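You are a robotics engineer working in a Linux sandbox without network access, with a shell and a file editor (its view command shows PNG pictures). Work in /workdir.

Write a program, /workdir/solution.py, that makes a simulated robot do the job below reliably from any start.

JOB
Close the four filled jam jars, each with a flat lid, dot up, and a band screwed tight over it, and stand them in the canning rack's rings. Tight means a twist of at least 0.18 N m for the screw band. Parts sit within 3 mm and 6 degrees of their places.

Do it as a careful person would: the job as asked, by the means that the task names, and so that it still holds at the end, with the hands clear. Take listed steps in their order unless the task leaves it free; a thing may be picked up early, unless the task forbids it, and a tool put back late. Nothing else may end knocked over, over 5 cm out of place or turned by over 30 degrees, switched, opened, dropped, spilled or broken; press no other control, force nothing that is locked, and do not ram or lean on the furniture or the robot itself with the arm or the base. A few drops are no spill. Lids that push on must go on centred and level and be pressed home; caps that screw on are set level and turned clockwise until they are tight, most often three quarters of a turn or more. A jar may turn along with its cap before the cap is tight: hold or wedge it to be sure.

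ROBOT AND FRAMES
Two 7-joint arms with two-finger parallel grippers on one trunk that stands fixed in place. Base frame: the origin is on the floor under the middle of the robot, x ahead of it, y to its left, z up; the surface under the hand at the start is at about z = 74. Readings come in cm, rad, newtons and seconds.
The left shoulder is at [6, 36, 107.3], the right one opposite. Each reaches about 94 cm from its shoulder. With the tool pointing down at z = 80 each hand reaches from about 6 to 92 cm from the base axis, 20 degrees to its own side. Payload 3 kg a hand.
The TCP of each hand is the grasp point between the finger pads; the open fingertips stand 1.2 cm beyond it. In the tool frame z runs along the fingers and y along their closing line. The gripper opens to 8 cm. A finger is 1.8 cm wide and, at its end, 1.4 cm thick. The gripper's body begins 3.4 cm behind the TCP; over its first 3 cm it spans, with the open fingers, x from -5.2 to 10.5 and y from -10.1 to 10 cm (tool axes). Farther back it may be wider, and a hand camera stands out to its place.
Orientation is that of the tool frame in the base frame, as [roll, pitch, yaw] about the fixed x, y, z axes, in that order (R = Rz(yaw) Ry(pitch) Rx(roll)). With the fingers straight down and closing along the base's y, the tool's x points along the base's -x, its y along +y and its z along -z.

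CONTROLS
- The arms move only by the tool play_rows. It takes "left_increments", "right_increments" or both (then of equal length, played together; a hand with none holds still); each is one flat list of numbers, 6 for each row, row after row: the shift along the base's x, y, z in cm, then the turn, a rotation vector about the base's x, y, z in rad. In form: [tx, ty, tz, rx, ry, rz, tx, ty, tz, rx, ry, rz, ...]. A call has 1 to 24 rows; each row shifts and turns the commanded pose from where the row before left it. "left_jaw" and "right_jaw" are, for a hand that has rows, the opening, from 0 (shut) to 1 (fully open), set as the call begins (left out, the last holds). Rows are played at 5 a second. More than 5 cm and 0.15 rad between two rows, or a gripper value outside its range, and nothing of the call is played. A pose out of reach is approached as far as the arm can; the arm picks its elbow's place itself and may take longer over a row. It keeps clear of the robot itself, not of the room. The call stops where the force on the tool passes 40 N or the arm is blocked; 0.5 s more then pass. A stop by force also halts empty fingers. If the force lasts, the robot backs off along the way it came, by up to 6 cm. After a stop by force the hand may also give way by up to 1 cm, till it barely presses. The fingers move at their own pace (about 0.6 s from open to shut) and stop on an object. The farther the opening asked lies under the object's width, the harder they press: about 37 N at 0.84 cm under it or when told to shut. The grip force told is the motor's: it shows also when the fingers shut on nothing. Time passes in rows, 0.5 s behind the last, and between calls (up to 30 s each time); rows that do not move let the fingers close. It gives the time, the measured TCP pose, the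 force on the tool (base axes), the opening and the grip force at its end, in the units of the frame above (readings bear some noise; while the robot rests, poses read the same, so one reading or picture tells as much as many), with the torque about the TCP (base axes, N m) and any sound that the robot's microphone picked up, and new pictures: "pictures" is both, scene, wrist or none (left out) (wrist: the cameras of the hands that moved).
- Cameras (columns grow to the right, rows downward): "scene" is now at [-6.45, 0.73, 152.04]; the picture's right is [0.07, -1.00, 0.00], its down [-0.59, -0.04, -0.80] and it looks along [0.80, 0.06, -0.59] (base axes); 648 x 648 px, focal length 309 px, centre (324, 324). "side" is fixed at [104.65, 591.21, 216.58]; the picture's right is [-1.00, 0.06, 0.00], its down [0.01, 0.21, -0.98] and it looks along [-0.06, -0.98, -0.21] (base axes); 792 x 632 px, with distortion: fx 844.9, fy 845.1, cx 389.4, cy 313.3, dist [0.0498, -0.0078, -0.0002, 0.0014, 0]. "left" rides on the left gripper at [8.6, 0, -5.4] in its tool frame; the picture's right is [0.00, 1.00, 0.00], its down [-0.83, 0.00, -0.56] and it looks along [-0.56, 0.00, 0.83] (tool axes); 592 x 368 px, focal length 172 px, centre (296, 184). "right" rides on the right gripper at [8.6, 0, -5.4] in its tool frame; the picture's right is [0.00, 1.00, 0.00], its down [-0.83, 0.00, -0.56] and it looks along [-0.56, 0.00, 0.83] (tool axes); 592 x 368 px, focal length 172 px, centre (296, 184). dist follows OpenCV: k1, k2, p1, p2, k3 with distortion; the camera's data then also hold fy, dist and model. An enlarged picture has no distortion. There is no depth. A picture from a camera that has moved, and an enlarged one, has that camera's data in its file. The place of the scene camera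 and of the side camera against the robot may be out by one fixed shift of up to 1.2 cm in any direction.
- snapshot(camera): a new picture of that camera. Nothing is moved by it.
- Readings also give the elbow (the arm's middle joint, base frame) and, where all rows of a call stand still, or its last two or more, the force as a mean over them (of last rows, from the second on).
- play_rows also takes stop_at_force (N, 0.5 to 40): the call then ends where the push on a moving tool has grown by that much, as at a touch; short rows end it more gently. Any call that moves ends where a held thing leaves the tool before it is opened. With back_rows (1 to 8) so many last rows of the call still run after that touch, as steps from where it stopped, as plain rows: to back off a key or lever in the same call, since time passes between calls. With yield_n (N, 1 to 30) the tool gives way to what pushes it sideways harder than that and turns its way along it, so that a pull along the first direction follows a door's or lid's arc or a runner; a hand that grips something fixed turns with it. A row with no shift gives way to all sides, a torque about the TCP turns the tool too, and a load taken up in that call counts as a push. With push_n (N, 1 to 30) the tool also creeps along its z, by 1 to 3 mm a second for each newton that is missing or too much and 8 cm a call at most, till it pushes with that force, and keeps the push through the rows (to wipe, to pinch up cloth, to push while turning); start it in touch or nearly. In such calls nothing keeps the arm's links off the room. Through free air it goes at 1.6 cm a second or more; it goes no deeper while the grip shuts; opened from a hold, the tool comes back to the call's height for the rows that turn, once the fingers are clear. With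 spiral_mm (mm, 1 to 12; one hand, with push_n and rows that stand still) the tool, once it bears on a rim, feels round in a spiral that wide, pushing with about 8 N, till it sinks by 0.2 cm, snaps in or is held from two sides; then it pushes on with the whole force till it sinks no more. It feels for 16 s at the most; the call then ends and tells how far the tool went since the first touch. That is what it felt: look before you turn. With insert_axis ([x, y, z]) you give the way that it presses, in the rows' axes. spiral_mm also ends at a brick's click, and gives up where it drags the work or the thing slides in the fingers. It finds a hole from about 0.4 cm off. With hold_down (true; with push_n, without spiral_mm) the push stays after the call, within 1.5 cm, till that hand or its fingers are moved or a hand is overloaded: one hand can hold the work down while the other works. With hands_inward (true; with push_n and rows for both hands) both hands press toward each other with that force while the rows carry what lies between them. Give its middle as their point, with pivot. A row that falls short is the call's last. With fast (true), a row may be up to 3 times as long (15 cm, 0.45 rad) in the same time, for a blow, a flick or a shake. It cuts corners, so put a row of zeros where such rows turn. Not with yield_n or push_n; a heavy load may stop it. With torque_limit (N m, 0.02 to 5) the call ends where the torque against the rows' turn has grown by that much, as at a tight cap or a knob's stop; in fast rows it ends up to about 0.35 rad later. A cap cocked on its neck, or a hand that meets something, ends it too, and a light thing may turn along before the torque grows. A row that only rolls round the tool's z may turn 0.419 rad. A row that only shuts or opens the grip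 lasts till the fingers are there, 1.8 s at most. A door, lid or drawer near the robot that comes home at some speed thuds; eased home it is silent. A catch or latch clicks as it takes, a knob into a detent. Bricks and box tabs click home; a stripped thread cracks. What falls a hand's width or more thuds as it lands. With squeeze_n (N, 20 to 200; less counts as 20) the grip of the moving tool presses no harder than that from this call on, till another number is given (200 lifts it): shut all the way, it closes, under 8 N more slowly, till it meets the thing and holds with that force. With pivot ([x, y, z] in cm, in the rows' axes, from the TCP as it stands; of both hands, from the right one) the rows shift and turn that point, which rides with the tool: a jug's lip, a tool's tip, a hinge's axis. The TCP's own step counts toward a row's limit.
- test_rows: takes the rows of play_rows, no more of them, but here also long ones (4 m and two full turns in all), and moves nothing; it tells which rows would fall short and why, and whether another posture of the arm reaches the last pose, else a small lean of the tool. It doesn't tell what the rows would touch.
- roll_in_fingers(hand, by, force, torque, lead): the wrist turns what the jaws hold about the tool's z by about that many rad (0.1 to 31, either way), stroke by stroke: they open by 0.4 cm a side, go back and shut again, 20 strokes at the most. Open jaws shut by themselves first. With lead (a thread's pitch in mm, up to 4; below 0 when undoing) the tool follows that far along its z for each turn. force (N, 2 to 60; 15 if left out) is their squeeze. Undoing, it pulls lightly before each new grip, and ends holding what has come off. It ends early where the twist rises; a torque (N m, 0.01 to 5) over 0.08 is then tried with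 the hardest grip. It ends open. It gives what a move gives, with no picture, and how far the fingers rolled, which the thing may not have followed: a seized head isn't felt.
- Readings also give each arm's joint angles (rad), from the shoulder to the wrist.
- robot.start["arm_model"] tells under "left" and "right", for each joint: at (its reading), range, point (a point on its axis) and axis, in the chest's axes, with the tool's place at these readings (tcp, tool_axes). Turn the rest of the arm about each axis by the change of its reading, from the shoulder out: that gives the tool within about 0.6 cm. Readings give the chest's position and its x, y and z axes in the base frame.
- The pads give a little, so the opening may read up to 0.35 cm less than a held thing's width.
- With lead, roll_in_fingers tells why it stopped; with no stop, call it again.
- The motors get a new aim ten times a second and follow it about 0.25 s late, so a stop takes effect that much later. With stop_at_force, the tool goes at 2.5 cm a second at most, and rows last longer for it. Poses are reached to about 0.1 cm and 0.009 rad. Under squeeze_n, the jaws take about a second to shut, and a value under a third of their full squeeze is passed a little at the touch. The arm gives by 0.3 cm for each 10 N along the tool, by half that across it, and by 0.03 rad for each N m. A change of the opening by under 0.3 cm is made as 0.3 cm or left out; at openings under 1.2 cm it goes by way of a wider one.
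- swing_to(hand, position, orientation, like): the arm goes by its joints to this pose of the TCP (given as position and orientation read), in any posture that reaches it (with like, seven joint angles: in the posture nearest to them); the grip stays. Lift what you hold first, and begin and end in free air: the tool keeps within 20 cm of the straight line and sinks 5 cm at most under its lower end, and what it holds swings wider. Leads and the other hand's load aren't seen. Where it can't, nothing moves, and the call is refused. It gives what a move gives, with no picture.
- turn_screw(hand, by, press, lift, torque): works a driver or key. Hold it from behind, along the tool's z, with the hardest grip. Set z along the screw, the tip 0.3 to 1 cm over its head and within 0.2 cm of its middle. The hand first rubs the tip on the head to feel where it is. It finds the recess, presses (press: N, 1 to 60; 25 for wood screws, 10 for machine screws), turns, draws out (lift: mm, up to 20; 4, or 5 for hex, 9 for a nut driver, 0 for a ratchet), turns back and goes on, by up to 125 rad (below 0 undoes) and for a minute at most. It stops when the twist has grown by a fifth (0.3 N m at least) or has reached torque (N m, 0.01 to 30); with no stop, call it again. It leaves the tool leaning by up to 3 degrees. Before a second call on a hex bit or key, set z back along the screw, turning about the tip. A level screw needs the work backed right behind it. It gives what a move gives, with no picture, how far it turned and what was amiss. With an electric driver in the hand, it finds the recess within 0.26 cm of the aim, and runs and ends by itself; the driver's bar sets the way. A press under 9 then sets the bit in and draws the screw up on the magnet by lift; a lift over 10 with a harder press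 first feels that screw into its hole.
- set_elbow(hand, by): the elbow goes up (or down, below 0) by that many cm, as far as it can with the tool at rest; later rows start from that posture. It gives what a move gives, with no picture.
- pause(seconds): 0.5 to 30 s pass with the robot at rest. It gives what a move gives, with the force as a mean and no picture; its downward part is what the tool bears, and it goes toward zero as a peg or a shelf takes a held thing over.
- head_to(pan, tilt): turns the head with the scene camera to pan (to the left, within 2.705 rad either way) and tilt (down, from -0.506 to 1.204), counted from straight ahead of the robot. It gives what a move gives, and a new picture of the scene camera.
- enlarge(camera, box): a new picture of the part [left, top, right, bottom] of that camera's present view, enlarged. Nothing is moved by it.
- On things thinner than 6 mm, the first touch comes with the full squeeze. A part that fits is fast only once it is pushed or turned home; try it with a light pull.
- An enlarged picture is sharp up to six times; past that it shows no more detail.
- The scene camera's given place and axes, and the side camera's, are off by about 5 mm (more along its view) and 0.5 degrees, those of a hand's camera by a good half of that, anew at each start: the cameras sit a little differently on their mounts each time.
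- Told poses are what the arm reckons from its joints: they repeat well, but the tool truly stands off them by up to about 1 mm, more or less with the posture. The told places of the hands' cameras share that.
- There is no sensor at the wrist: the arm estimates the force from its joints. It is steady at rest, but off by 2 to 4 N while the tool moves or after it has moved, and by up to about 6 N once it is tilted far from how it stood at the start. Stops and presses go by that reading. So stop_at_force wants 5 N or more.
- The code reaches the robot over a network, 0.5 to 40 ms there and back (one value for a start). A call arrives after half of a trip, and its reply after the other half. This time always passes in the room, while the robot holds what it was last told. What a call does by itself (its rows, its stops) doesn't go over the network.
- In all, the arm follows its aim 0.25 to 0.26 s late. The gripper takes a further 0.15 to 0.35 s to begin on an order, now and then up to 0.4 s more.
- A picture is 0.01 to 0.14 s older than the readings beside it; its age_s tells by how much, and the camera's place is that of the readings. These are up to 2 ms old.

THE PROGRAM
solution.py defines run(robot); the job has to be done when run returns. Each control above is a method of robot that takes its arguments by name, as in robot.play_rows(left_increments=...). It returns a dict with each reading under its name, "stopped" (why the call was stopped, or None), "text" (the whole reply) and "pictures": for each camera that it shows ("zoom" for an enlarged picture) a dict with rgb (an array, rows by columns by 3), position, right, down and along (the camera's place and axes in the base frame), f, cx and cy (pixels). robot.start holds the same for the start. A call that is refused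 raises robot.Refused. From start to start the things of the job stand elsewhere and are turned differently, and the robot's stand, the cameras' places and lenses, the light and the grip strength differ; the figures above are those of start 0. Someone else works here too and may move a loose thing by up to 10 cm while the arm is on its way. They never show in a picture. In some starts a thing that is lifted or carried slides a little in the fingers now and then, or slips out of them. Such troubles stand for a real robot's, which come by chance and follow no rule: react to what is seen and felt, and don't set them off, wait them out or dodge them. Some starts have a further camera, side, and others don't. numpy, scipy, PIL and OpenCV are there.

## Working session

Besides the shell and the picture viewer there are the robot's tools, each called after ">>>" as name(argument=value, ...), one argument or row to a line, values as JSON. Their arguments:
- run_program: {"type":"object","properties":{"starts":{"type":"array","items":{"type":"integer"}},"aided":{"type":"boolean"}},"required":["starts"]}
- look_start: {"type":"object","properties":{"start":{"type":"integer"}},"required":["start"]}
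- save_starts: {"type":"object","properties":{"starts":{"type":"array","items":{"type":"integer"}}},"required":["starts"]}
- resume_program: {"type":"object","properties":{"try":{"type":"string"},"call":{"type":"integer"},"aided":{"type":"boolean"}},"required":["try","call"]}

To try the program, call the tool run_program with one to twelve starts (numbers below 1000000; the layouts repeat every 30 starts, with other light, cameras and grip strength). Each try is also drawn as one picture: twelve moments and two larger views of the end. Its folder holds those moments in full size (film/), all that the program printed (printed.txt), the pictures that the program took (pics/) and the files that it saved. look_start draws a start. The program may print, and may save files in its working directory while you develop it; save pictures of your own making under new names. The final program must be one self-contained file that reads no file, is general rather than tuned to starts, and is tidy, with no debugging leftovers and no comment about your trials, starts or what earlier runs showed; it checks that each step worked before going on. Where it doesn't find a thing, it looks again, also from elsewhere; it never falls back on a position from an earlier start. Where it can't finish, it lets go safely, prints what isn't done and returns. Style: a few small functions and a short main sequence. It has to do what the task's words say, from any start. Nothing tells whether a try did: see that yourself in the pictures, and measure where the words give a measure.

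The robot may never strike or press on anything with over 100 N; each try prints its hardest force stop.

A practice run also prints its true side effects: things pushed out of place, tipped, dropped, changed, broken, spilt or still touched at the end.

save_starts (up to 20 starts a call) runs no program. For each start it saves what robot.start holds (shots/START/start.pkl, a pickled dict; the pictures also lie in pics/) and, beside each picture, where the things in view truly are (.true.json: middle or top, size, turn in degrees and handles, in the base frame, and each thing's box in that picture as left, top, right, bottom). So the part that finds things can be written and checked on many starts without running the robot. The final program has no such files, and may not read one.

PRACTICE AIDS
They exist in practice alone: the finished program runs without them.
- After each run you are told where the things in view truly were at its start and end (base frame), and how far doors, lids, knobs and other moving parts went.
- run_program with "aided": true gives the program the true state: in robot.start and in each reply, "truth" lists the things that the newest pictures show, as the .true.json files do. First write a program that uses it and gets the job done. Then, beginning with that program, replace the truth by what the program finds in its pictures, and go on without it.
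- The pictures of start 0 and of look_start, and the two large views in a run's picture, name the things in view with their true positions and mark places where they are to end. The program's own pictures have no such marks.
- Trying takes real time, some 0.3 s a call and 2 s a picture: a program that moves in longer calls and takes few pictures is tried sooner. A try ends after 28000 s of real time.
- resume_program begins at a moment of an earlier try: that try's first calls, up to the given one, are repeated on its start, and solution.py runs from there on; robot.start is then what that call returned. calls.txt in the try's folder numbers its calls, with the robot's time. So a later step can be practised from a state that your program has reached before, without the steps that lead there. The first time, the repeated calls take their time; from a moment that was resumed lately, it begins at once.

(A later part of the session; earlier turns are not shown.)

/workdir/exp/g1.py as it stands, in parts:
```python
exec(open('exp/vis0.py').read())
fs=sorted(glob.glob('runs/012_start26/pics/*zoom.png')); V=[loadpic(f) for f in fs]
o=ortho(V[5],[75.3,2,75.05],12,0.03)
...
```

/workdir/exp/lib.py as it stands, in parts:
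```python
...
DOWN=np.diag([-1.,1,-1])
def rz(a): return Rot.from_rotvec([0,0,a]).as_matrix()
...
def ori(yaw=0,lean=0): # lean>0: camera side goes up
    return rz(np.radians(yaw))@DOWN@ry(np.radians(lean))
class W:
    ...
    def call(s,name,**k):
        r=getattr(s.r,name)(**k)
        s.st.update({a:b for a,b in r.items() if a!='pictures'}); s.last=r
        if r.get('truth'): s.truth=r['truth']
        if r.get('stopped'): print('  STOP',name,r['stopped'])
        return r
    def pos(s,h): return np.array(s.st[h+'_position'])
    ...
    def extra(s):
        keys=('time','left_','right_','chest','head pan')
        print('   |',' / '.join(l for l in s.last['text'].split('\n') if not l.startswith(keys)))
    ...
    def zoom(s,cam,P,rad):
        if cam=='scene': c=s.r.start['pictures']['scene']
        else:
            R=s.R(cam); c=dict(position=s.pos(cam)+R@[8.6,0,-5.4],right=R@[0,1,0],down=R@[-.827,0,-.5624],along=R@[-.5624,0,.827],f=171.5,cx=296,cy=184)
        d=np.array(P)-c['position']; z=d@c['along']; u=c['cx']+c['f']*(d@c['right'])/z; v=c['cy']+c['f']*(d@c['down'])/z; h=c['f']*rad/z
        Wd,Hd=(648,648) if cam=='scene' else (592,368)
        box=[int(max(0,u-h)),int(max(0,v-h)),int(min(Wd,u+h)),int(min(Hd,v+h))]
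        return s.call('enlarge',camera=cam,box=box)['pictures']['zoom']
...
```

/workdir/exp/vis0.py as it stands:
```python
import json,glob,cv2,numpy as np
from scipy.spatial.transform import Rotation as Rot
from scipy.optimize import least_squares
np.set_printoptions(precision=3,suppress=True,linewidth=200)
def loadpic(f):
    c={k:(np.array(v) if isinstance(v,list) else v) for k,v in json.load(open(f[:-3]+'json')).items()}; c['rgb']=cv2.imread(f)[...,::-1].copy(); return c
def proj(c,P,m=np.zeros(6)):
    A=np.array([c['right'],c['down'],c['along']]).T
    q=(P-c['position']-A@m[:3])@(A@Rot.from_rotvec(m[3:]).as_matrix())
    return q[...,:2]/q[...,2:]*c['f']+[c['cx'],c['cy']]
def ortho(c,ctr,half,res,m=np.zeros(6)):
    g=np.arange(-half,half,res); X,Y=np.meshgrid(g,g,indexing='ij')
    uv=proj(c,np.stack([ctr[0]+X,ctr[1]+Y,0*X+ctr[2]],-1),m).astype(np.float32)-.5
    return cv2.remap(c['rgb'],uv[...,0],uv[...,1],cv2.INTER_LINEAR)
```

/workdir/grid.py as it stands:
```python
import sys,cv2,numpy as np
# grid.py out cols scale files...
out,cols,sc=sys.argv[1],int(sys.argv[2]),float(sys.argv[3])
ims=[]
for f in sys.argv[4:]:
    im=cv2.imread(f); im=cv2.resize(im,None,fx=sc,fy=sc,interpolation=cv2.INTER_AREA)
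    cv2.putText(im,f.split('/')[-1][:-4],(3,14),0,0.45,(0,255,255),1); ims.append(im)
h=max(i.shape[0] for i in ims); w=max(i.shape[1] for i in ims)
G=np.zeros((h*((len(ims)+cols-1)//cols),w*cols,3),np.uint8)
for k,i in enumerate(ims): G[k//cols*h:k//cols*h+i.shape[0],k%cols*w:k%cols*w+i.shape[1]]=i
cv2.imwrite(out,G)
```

```bash
cd /workdir; cat >> exp/vis0.py <<'E'
def circle(c,r,n=48,axis=(0,0,1)):
    a=np.linspace(0,2*np.pi,n,endpoint=False); axis=np.array(axis,float); axis/=np.linalg.norm(axis)
    u=np.cross([0,1,0],axis); u/=np.linalg.norm(u); v=np.cross(axis,u)
    return np.array(c)+r*(np.outer(np.cos(a),u)+np.outer(np.sin(a),v))
def edges(img,uv,w,sign=None):
    t=np.roll(uv,-1,0)-np.roll(uv,1,0); n=np.c_[t[:,1],-t[:,0]]; n/=np.linalg.norm(n,axis=1)[:,None]
    if ((uv-uv.mean(0))*n).sum()<0: n=-n
    s=np.arange(-w,w+.01,.25); q=(uv[:,None]+s[None,:,None]*n[:,None]-.5).astype(np.float32)
    p=cv2.remap(img,q[...,0],q[...,1],cv2.INTER_CUBIC,borderMode=cv2.BORDER_REPLICATE)
    g=np.gradient(p,axis=1); g=sign*g if sign else np.linalg.norm(g.reshape(len(uv),len(s),-1),axis=2)
    g=cv2.GaussianBlur(g,(9,1),2)
    k=g.argmax(1); ok=(k>1)&(k<len(s)-2)&(uv[:,0]>3)&(uv[:,1]>3)&(uv[:,0]<img.shape[1]-3)&(uv[:,1]<img.shape[0]-3); k=k.clip(1,len(s)-2); i=np.arange(len(uv))
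    a,b,c=g[i,k-1],g[i,k],g[i,k+1]; d=s[k]+.125*(a-c)/(a-2*b+c-1e-9)
    return uv+d[:,None]*n,n,ok*b.clip(0)
def ba(V,model,x0,feats,ws,sel=None,fixed=()):
    x=np.array(x0,float); free=[i for i in range(len(x)) if i not in fixed]
    for w in ws:
        obs=[]
        for c in V:
            for k,P in enumerate(model(x[6:])):
                f,sg=feats[k if k<len(feats) else -1]
                e,n,s=edges(cv2.GaussianBlur(f(c['rgb'].astype(np.float32)),(0,0),.7),proj(c,P,x[:6]),w,sg)
                wt=(s>0.3*np.percentile(s,80))*1.0
                if sel: wt=wt*sel(c,k,P)
                obs.append((e,n,wt))
        def res(y):
            z=x.copy(); z[free]=y; M=model(z[6:]); out=[]; i=0
            for c in V:
                for P in M:
                    e,n,wt=obs[i]; i+=1; out.append(((proj(c,P,z[:6])-e)*n).sum(1)*wt)
            return np.concatenate(out)
        r=least_squares(res,x[free],loss='soft_l1',f_scale=max(.3,w/10),x_scale='jac'); x[free]=r.x
    e=r.fun.reshape(len(V),-1); print('med res',[round(float(np.median(np.abs(a[a!=0]))),2) for a in e])
    return x
E
cat > exp/g2.py <<'E'
exec(open('exp/vis0.py').read())
fs=sorted(glob.glob('runs/012_start26/pics/*zoom.png')); V=[loadpic(f) for f in fs]
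def rack(p):
    x,y,z,a,r,d1,d2,d3=p
    H=[(0,0)]+[(s*d,0) for s in(-1,1) for d in(d1,d2)]+[(0,s*d) for s in(-1,1) for d in(d1,d2)]+[(s*d3,t*d3) for s in(-1,1) for t in(-1,1)]
    return [circle([x+u*np.cos(a)-v*np.sin(a),y+u*np.sin(a)+v*np.cos(a),z],r,16) for u,v in H]
lum=lambda i:i.mean(2); G=lambda i:i[...,1].copy()
mL=ba(V[:11],rack,[0]*6+[75.3,2,75.05,0,.75,3.67,7.95,4.49],[(lum,1)],(8,6,4,3,2)); print('rack',mL)
def lid(p): return [circle(p[:3],p[3]),circle(p[:3],p[4]),circle(p[:3],p[5])]
x=ba(V[19:27],lambda p:lid(np.r_[p,1.46,1.66])[:1],[0]*6+[74.3,-22.5,76.85,.65],[(G,1)],(30,20,10,5),fixed=(2,3,4,5)); print(x)
mR=ba(V[19:27],lid,np.r_[x,1.46,1.66],[(G,1),(G,-1),(G,1)],(10,6,4,3)); print('lid',mR)
np.save('exp/mounts26.npy',[mL[:6],mR[:6]])
# radial profiles
def prof(c,ctr,m,rs):
    return np.array([np.median(cv2.remap(c['rgb'],*(proj(c,circle(ctr,r,90),m)-.5).astype(np.float32).T[:,None],cv2.INTER_LINEAR)[0],0) for r in rs])
for nm,c,ctr,m in (('jar',V[17],[61.2,24,81],mL),('band',V[33],[61.4,-21.3,76.2],mR)):
    pass
ims=[]
for c,ctr,m in ((V[11],[61.2,24,81.0],mL),(V[33],[61.4,-21.3,76.2],mR),(V[25],mR[6:9],mR)):
    o=ortho(c,ctr,3,.012,m[:6])
    for r in (1,1.5,2,2.5): cv2.ellipse(o,(250,250),(int(r/.012),)*2,0,0,25,(0,255,255)); cv2.ellipse(o,(250,250),(int(r/.012),)*2,0,180,205,(0,255,255))
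    ims.append(o)
# side views in the plane through the axis
def side(c,ctr,m,hs):
    d=c['position']-ctr; u=np.cross([0,0,1],d); u/=np.linalg.norm(u)
    Z,U=np.meshgrid(np.arange(hs,-hs,-hs/250)[:500],np.arange(-hs,hs,hs/250)[:500],indexing='ij')
    uv=(proj(c,ctr+U[...,None]*u+Z[...,None]*[0,0,1.],m[:6])-.5).astype(np.float32)
    o=cv2.remap(c['rgb'],uv[...,0],uv[...,1],cv2.INTER_LINEAR)
    for z in np.arange(np.ceil(ctr[2]-hs),ctr[2]+hs): y=int((ctr[2]+hs-z)/hs*250); cv2.line(o,(0,y),(30,y),(0,255,255)); cv2.putText(o,str(int(z)),(32,y+4),0,.4,(0,255,255))
    for r in (-2.5,-2,2,2.5): x=int((hs+r)/hs*250); cv2.line(o,(x,0),(x,20),(0,255,255))
    return o
s=[side(V[14],np.array([61.2,24,78.2]),mL,4.5),side(V[29],np.array([61.4,-21.3,75.5]),mR,3.2),side(V[21],mR[6:9],mR,3.2)]
cv2.imwrite('v/a.png',np.vstack([np.hstack(ims),np.hstack(s)])[...,::-1])
E
time python3 exp/g2.py
```

```text
med res [0.25, 0.23, 0.26, 0.16, 0.13, 0.16, 0.12, 0.15, 0.15, 0.53, 0.32]
rack [ 0.162  0.077 -0.051 -0.002  0.003 -0.005 75.365  1.848 75.527  0.006  0.766  3.602  7.804  4.403]
med res [1.86, 0.25, 0.35, 1.73, 0.17, 1.9, 2.8, 0.41]
[  0.015  -0.191   0.      0.      0.      0.     74.279 -22.492  76.927   0.663]
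med res [0.12, 0.3, 0.38, 0.73, 0.93, 1.2, 0.57, 0.2]
lid [ -0.056  -0.136   0.27    0.009   0.004   0.01   74.291 -22.484  76.804   0.656   1.35    1.521]
real	0m4.653s
user	0m6.300s
sys	0m0.088s
```

View /workdir/v/a.png

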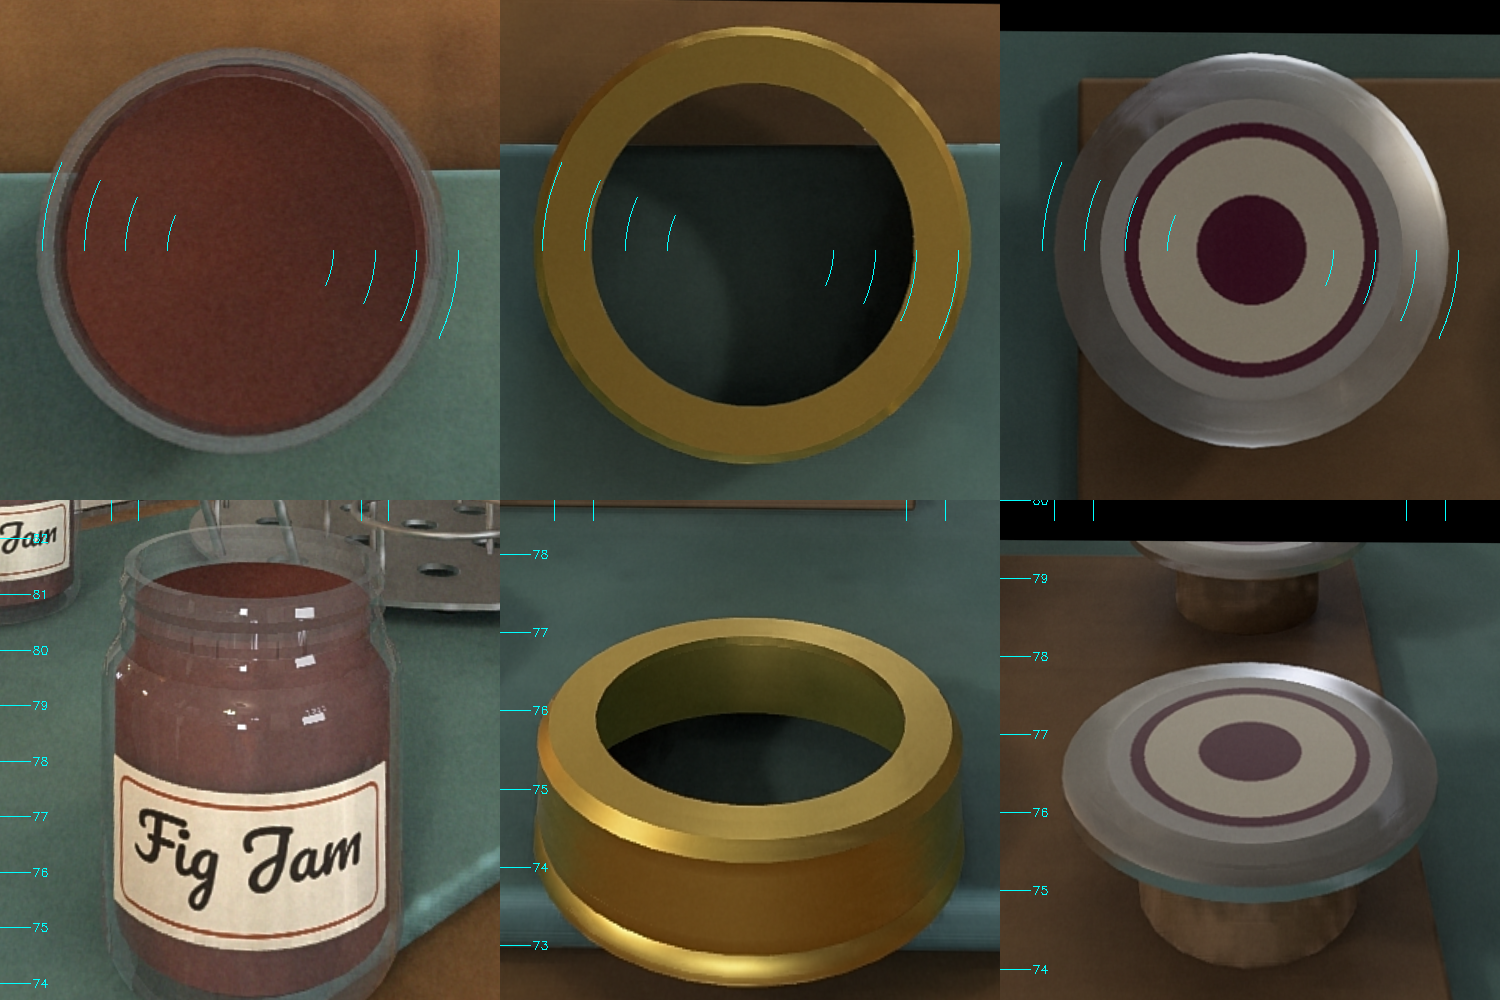

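```bash
cd /workdir
cat > exp/c1.py <<'E'
SH={'left':np.array([6,36,107.3]),'right':np.array([6,-36,107.3])}
def rotv(v): return Rot.from_rotvec(v).as_matrix()
def compose(a): return rotv([a[0],a[1],0])@rz(a[2])@DOWN
def angles(h,p,R):
    z=R[:,2]; k=np.cross([0,0,-1],z); s=np.linalg.norm(k); k=k/max(s,1e-9)*np.arctan2(s,-z[2])
    M=rotv(-k)@R@DOWN; yaw=np.arctan2(M[1,0],M[0,0]); d=p-SH[h]
    mid=np.arctan2(d[1],d[0])+(-.785 if h=='left' else .785)
    return np.array([k[0],k[1],mid+(yaw-mid+np.pi)%(2*np.pi)-np.pi])
def mv(w,h,p,R,**k):
    p0,R0=w.pos(h),w.R(h); a0=angles(h,p0,R0); a1=angles(h,p,R)
    n=int(max(np.linalg.norm(p-p0)/4.5,(np.linalg.norm((a1-a0)[:2])+abs(a1-a0)[2])/.145))+1
    Rs=[compose(a0+(a1-a0)*i/n) for i in range(n+1)]
    rows=[np.r_[(p-p0)/n,Rot.from_matrix(Rs[i+1]@Rs[i].T).as_rotvec()] for i in range(n)]+[np.zeros(6)]
    for i in range(0,len(rows),24): r=w.call('play_rows',**{h+'_increments':np.ravel(rows[i:i+24]).tolist()},**k)
    e=np.linalg.norm(w.pos(h)-p); er=np.linalg.norm(Rot.from_matrix(R@w.R(h).T).as_rotvec())
    if e>.3 or er>.02: print('MISS',h,p,a1,e,er,w.st[h+'_joint angles']); w.extra()
def run(robot):
    w=W(robot); L,Rr='left','right'; rng=np.random.default_rng(int(abs(w.pos(L)[0])*100))
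    T=list(w.truth); get=lambda n:[t for t in T if n in t['name']]
    rack=np.array(get('rack')[0]['centre'])-[0,0,1.7]; k=[0]
    def tag(*a): print('PIC',json.dumps(a))
    for h,s in ((L,1),(Rr,-1)):
        o=Rr if h==L else L
        R=ori(180,20)
        if h==L: mv(w,Rr,np.array([50,-40,102.]),ori(0))
        for y in (36,12):
            mv(w,h,np.array([73,s*y,110])-R@[8.6,0,-5.4],R); w.call('enlarge',camera=h,box=[96,0,496,248]); tag('survey',h)
        d=rack-SH[h]; az=np.arctan2(d[1],d[0])
        for la,lean,roll,dist in ((0,.5,2.9,20),(0,.5,1.3,20),(0,.5,-.3,20),(-.7*s,.75,.3,16),(.5*s,.3,1.5,16)):
            a=az+la; R=compose([np.sin(a)*lean,-np.cos(a)*lean,az-s*roll]); mv(w,h,rack-R[:,2]*dist,R); w.zoom(h,rack,9.5); tag('rack',h)
        for t in (get('jam jar') if h==L else get('band')+get('jar lid')[:2]):
            c=np.array(t['centre']); d=c-SH[h]; az=np.degrees(np.arctan2(d[1],d[0])); far=np.hypot(*d[:2])
            if far>90: continue
            if far>76: R=ori(az+180+rng.uniform(-15,15),rng.uniform(22,35))
            else: R=ori(az-s*rng.uniform(-90,190),rng.uniform(-5,20))
            p=c-R[:,2]*(11 if h==L else 9)+np.r_[rng.normal(0,.4,2),0]
            mv(w,h,w.pos(h)*[1,1,0]+[0,0,max(w.pos(h)[2],92)],w.R(h)); mv(w,h,p*[1,1,0]+[0,0,92],R); mv(w,h,p,R)
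            w.zoom(h,c,5.5 if h==L else 4); tag(t['name'],h,t['centre'])
        mv(w,h,w.pos(h)+[0,0,8],w.R(h)); mv(w,h,np.array([50,s*40,102.]),ori(-90*s))
    r=robot.test_rows(right_increments=[10,0,0,0,0,0, 40,0,0,0,0,0, -40,0,0,0,0,0]); print(r)
    r=robot.test_rows(right_increments=[10,0,0,0,0,0, 0,0,0,0,0,3.0]); print(r)
    r=robot.test_rows(right_increments=[10,0,0,0,0,0]); print(r)
E
cat exp/lib.py exp/c1.py > solution.py
```

```text
(no output)
```

>>> run_program(
  starts=[40,57],
  aided=true,
)

```text
start 40: the program ran to its end; ended at 107 s after 79 calls; force stops 0; side effects: none; picture: runs/013_start40/film.png
truly, at the start (base frame, cm): canning rack middle [71.5, -4.5, 77.2], turned -6.0 degrees; filled jam jar middle [82.9, 15.6, 78.2], turned -1.0 degrees; flat jar lid middle [82.0, -19.5, 76.7], turned -90.0 degrees; filled jam jar middle [91.5, 26.5, 76.7], turned 98.0 degrees; flat jar lid middle [82.0, -27.5, 76.7], turned -90.0 degrees; filled jam jar middle [58.0, 16.4, 77.8], turned -151.0 degrees; flat jar lid middle [74.0, -19.5, 76.7], turned -90.0 degrees; filled jam jar middle [69.6, 22.0, 78.2], turned -143.0 degrees; flat jar lid middle [74.0, -27.5, 76.7], turned -90.0 degrees; screw band middle [86.1, -34.2, 75.5], turned -11.0 degrees; screw band middle [60.7, -38.5, 75.3], turned 162.0 degrees; screw band middle [60.3, -29.7, 75.5], turned 101.0 degrees; screw band middle [74.1, -39.5, 75.4], turned -82.0 degrees; canning board middle [73.0, -3.0, 74.4], turned -90.0 degrees; lid stand middle [78.0, -23.5, 75.6], turned -90.0 degrees
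truly, at the end (base frame, cm): canning rack middle [71.5, -4.5, 77.2], turned -6.0 degrees; filled jam jar middle [82.9, 15.6, 78.2], turned -1.0 degrees; flat jar lid middle [82.0, -19.5, 76.7], turned -90.0 degrees; filled jam jar middle [91.5, 26.5, 76.7], turned 98.0 degrees; flat jar lid middle [82.0, -27.5, 76.7], turned -90.0 degrees; filled jam jar middle [58.0, 16.4, 77.8], turned -151.0 degrees; flat jar lid middle [74.0, -19.5, 76.7], turned -90.0 degrees; filled jam jar middle [69.6, 22.0, 78.2], turned -143.0 degrees; flat jar lid middle [74.0, -27.5, 76.7], turned -90.0 degrees; screw band middle [86.1, -34.2, 75.5], turned -11.0 degrees; screw band middle [60.7, -38.5, 75.3], turned 162.0 degrees; screw band middle [60.3, -29.7, 75.5], turned 101.0 degrees; screw band middle [74.1, -39.5, 75.4], turned -82.0 degrees; lid stand middle [78.0, -23.5, 75.6], turned -90.0 degrees
5.3], 'size': [5.4, 5.4, 1.4], 'yaw': 162.0, 'tilt': 12, 'foot_top_z': [73.8, 76.7]}, {'name': 'screw band', 'centre': [60.3, -29.7, 75.5], 'size': [5.4, 5.4, 1.4], 'yaw': 101.0, 'tilt': 0, 'foot_top_z': [74.8, 76.2]}, {'name': 'screw band', 'centre': [74.1, -39.5, 75.4], 'size': [5.4, 5.4, 1.4], 'yaw': -82.0, 'tilt': 16, 'foot_top_z': [73.9, 76.9]}, {'name': 'lid stand', 'centre': [78.0, -23.5, 75.6], 'size': [12.6, 12.6, 1.6], 'yaw': -90.0, 'tilt': 0, 'foot_top_z': [74.8, 76.4]}], 'pictures': {}}
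{'stopped': None, 'text': 'every row is in reach', 'every row is in reach': '', 'truth': [{'name': 'canning rack', 'centre': [71.5, -4.5, 77.2], 'size': [21.8, 19.6, 4.8], 'yaw': -6.0, 'tilt': 0, 'foot_top_z': [74.8, 79.6]}, {'name': 'filled jam jar', 'centre': [82.9, 15.6, 78.2], 'size': [5.4, 5.4, 6.8], 'yaw': -1.0, 'tilt': 0, 'foot_top_z': [74.8, 81.6]}, {'name': 'flat jar lid', 'centre': [82.0, -19.5, 76.7], 'size': [4.7, 4.7, 0.5], 'yaw': -90.0, 'tilt': 0, 'foot_top_z': [76.4, 76.9]}, {'name': 'filled jam jar', 'centre': [91.5, 26.5, 76.7], 'size': [5.4, 5.4, 6.8], 'yaw': 98.0, 'tilt': 90, 'foot_top_z': [72.9, 80.5]}, {'name': 'flat jar lid', 'centre': [82.0, -27.5, 76.7], 'size': [4.7, 4.7, 0.5], 'yaw': -90.0, 'tilt': 0, 'foot_top_z': [76.4, 76.9]}, {'name': 'filled jam jar', 'centre': [58.0, 16.4, 77.8], 'size': [5.4, 5.4, 6.8], 'yaw': -151.0, 'tilt': 15, 'foot_top_z': [73.6, 82.1]}, {'name': 'flat jar lid', 'centre': [74.0, -19.5, 76.7], 'size': [4.7, 4.7, 0.5], 'yaw': -90.0, 'tilt': 0, 'foot_top_z': [76.4, 76.9]}, {'name': 'filled jam jar', 'centre': [69.6, 22.0, 78.2], 'size': [5.4, 5.4, 6.8], 'yaw': -143.0, 'tilt': 0, 'foot_top_z': [74.8, 81.6]}, {'name': 'flat jar lid', 'centre': [74.0, -27.5, 76.7], 'size': [4.7, 4.7, 0.5], 'yaw': -90.0, 'tilt': 0, 'foot_top_z': [76.4, 76.9]}, {'name': 'screw band', 'centre': [86.1, -34.2, 75.5], 'size': [5.4, 5.4, 1.4], 'yaw': -11.0, 'tilt': 0, 'foot_top_z': [74.8, 76.2]}, {'name': 'screw band', 'centre': [60.7, -38.5, 75.3], 'size': [5.4, 5.4, 1.4], 'yaw': 162.0, 'tilt': 12, 'foot_top_z': [73.8, 76.7]}, {'name': 'screw band', 'centre': [60.3, -29.7, 75.5], 'size': [5.4, 5.4, 1.4], 'yaw': 101.0, 'tilt': 0, 'foot_top_z': [74.8, 76.2]}, {'name': 'screw band', 'centre': [74.1, -39.5, 75.4], 'size': [5.4, 5.4, 1.4], 'yaw': -82.0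, 'tilt': 16, 'foot_top_z': [73.9, 76.9]}, {'name': 'lid stand', 'centre': [78.0, -23.5, 75.6], 'size': [12.6, 12.6, 1.6], 'yaw': -90.0, 'tilt': 0, 'foot_top_z': [74.8, 76.4]}], 'pictures': {}}

start 57: the program ran to its end; ended at 112 s after 80 calls; force stops 0; side effects: none; picture: runs/013_start57/film.png
truly, at the start (base frame, cm): canning rack middle [75.2, -3.0, 77.2], turned -90.0 degrees; filled jam jar middle [85.7, 18.4, 78.2], turned -3.0 degrees; flat jar lid middle [82.0, -19.5, 76.7], turned -90.0 degrees; filled jam jar middle [91.6, 26.8, 76.6], turned 88.0 degrees; flat jar lid middle [82.0, -27.5, 76.7], turned -90.0 degrees; filled jam jar middle [54.2, 11.7, 76.7], turned 94.0 degrees; flat jar lid middle [74.0, -19.5, 76.7], turned -90.0 degrees; filled jam jar middle [74.1, 25.6, 78.2], turned 45.0 degrees; flat jar lid middle [74.0, -27.5, 76.7], turned -90.0 degrees; screw band middle [84.6, -38.9, 75.3], turned -120.0 degrees; screw band middle [59.9, -16.5, 75.5], turned -143.0 degrees; screw band middle [62.3, -30.1, 75.5], turned 158.0 degrees; screw band middle [65.1, -39.7, 75.4], turned -125.0 degrees; canning board middle [73.0, -3.0, 74.4], turned -90.0 degrees; lid stand middle [78.0, -23.5, 75.6], turned -90.0 degrees
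truly, at the end (base frame, cm): canning rack middle [75.2, -3.0, 77.2], turned -90.0 degrees; filled jam jar middle [85.7, 18.4, 78.2], turned -3.0 degrees; flat jar lid middle [82.0, -19.5, 76.7], turned -90.0 degrees; filled jam jar middle [91.6, 26.8, 76.6], turned 88.0 degrees; flat jar lid middle [82.0, -27.5, 76.7], turned -90.0 degrees; filled jam jar middle [54.2, 11.7, 76.7], turned 94.0 degrees; flat jar lid middle [74.0, -19.5, 76.7], turned -90.0 degrees; filled jam jar middle [74.1, 25.6, 78.2], turned 45.0 degrees; flat jar lid middle [74.0, -27.5, 76.7], turned -90.0 degrees; screw band middle [84.6, -38.9, 75.3], turned -120.0 degrees; screw band middle [59.9, -16.5, 75.5], turned -143.0 degrees; screw band middle [62.3, -30.1, 75.5], turned 158.0 degrees; screw band middle [65.1, -39.7, 75.4], turned -125.0 degrees; lid stand middle [78.0, -23.5, 75.6], turned -90.0 degrees
.5], 'size': [5.4, 5.4, 1.4], 'yaw': -143.0, 'tilt': 0, 'foot_top_z': [74.8, 76.2]}, {'name': 'screw band', 'centre': [62.3, -30.1, 75.5], 'size': [5.4, 5.4, 1.4], 'yaw': 158.0, 'tilt': 0, 'foot_top_z': [74.8, 76.2]}, {'name': 'screw band', 'centre': [65.1, -39.7, 75.4], 'size': [5.4, 5.4, 1.4], 'yaw': -125.0, 'tilt': 15, 'foot_top_z': [73.7, 77.0]}, {'name': 'lid stand', 'centre': [78.0, -23.5, 75.6], 'size': [12.6, 12.6, 1.6], 'yaw': -90.0, 'tilt': 0, 'foot_top_z': [74.8, 76.4]}], 'pictures': {}}
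{'stopped': None, 'text': 'every row is in reach', 'every row is in reach': '', 'truth': [{'name': 'canning rack', 'centre': [75.2, -3.0, 77.2], 'size': [21.8, 19.6, 4.8], 'yaw': -90.0, 'tilt': 0, 'foot_top_z': [74.8, 79.6]}, {'name': 'filled jam jar', 'centre': [85.7, 18.4, 78.2], 'size': [5.4, 5.4, 6.8], 'yaw': -3.0, 'tilt': 0, 'foot_top_z': [74.8, 81.6]}, {'name': 'flat jar lid', 'centre': [82.0, -19.5, 76.7], 'size': [4.7, 4.7, 0.5], 'yaw': -90.0, 'tilt': 0, 'foot_top_z': [76.4, 76.9]}, {'name': 'filled jam jar', 'centre': [91.6, 26.8, 76.6], 'size': [5.4, 5.4, 6.8], 'yaw': 88.0, 'tilt': 90, 'foot_top_z': [72.9, 80.4]}, {'name': 'flat jar lid', 'centre': [82.0, -27.5, 76.7], 'size': [4.7, 4.7, 0.5], 'yaw': -90.0, 'tilt': 0, 'foot_top_z': [76.4, 76.9]}, {'name': 'filled jam jar', 'centre': [54.2, 11.7, 76.7], 'size': [5.4, 5.4, 6.8], 'yaw': 94.0, 'tilt': 91, 'foot_top_z': [73.4, 79.9]}, {'name': 'flat jar lid', 'centre': [74.0, -19.5, 76.7], 'size': [4.7, 4.7, 0.5], 'yaw': -90.0, 'tilt': 0, 'foot_top_z': [76.4, 76.9]}, {'name': 'filled jam jar', 'centre': [74.1, 25.6, 78.2], 'size': [5.4, 5.4, 6.8], 'yaw': 45.0, 'tilt': 0, 'foot_top_z': [74.8, 81.6]}, {'name': 'flat jar lid', 'centre': [74.0, -27.5, 76.7], 'size': [4.7, 4.7, 0.5], 'yaw': -90.0, 'tilt': 0, 'foot_top_z': [76.4, 76.9]}, {'name': 'screw band', 'centre': [84.6, -38.9, 75.3], 'size': [5.4, 5.4, 1.4], 'yaw': -120.0, 'tilt': 13, 'foot_top_z': [73.8, 76.8]}, {'name': 'screw band', 'centre': [59.9, -16.5, 75.5], 'size': [5.4, 5.4, 1.4], 'yaw': -143.0, 'tilt': 0, 'foot_top_z': [74.8, 76.2]}, {'name': 'screw band', 'centre': [62.3, -30.1, 75.5], 'size': [5.4, 5.4, 1.4], 'yaw': 158.0, 'tilt': 0, 'foot_top_z': [74.8, 76.2]}, {'name': 'screw band', 'centre': [65.1, -39.7, 75.4], 'size': [5.4, 5.4, 1.4], 'yaw': -125.0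, 'tilt': 15, 'foot_top_z': [73.7, 77.0]}, {'name': 'lid stand', 'centre': [78.0, -23.5, 75.6], 'size': [12.6, 12.6, 1.6], 'yaw': -90.0, 'tilt': 0, 'foot_top_z': [74.8, 76.4]}], 'pictures': {}}
```

```bash
cd /workdir; d=$(ls -d runs/* | tail -1); echo $d; grep -v PIC $d/printed.txt | cut -c1-700;  python3 grid.py v/a.png 5 0.5 $(ls $d/pics/*zoom.png | head -35)
```

```text
runs/013_start57
{'stopped': None, 'text': 'right hand would fall short: row 2, 3 (row 2: the arm is stretched; short by 15.0 cm and 0.0 rad; another posture of the arm reaches the last pose)', 'right hand would fall short': 'row 2, 3 (row 2: the arm is stretched; short by 15.0 cm and 0.0 rad; another posture of the arm reaches the last pose)', 'truth': [{'name': 'canning rack', 'centre': [75.2, -3.0, 77.2], 'size': [21.8, 19.6, 4.8], 'yaw': -90.0, 'tilt': 0, 'foot_top_z': [74.8, 79.6]}, {'name': 'filled jam jar', 'centre': [85.7, 18.4, 78.2], 'size': [5.4, 5.4, 6.8], 'yaw': -3.0, 'tilt': 0, 'foot_top_z': [74.8, 81.6]}, {'name': 'flat jar lid', 'centre': [82.0, -19.5, 76.7], 'size': [4.7, 4.7, 0.5], 'yaw': -
{'stopped': None, 'text': 'right hand would fall short: row 2 (row 2: joint 2, 7 at its end (1 is at the shoulder); short by 0.1 cm and 0.157 rad; another posture of the arm reaches the last pose)', 'right hand would fall short': 'row 2 (row 2: joint 2, 7 at its end (1 is at the shoulder); short by 0.1 cm and 0.157 rad; another posture of the arm reaches the last pose)', 'truth': [{'name': 'canning rack', 'centre': [75.2, -3.0, 77.2], 'size': [21.8, 19.6, 4.8], 'yaw': -90.0, 'tilt': 0, 'foot_top_z': [74.8, 79.6]}, {'name': 'filled jam jar', 'centre': [85.7, 18.4, 78.2], 'size': [5.4, 5.4, 6.8], 'yaw': -3.0, 'tilt': 0, 'foot_top_z': [74.8, 81.6]}, {'name': 'flat jar lid', 'centre': [82.0, -19
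{'stopped': None, 'text': 'every row is in reach', 'every row is in reach': '', 'truth': [{'name': 'canning rack', 'centre': [75.2, -3.0, 77.2], 'size': [21.8, 19.6, 4.8], 'yaw': -90.0, 'tilt': 0, 'foot_top_z': [74.8, 79.6]}, {'name': 'filled jam jar', 'centre': [85.7, 18.4, 78.2], 'size': [5.4, 5.4, 6.8], 'yaw': -3.0, 'tilt': 0, 'foot_top_z': [74.8, 81.6]}, {'name': 'flat jar lid', 'centre': [82.0, -19.5, 76.7], 'size': [4.7, 4.7, 0.5], 'yaw': -90.0, 'tilt': 0, 'foot_top_z': [76.4, 76.9]}, {'name': 'filled jam jar', 'centre': [91.6, 26.8, 76.6], 'size': [5.4, 5.4, 6.8], 'yaw': 88.0, 'tilt': 90, 'foot_top_z': [72.9, 80.4]}, {'name': 'flat jar lid', 'centre': [82.0, -27.5, 76.7], 'size': [4.7
```

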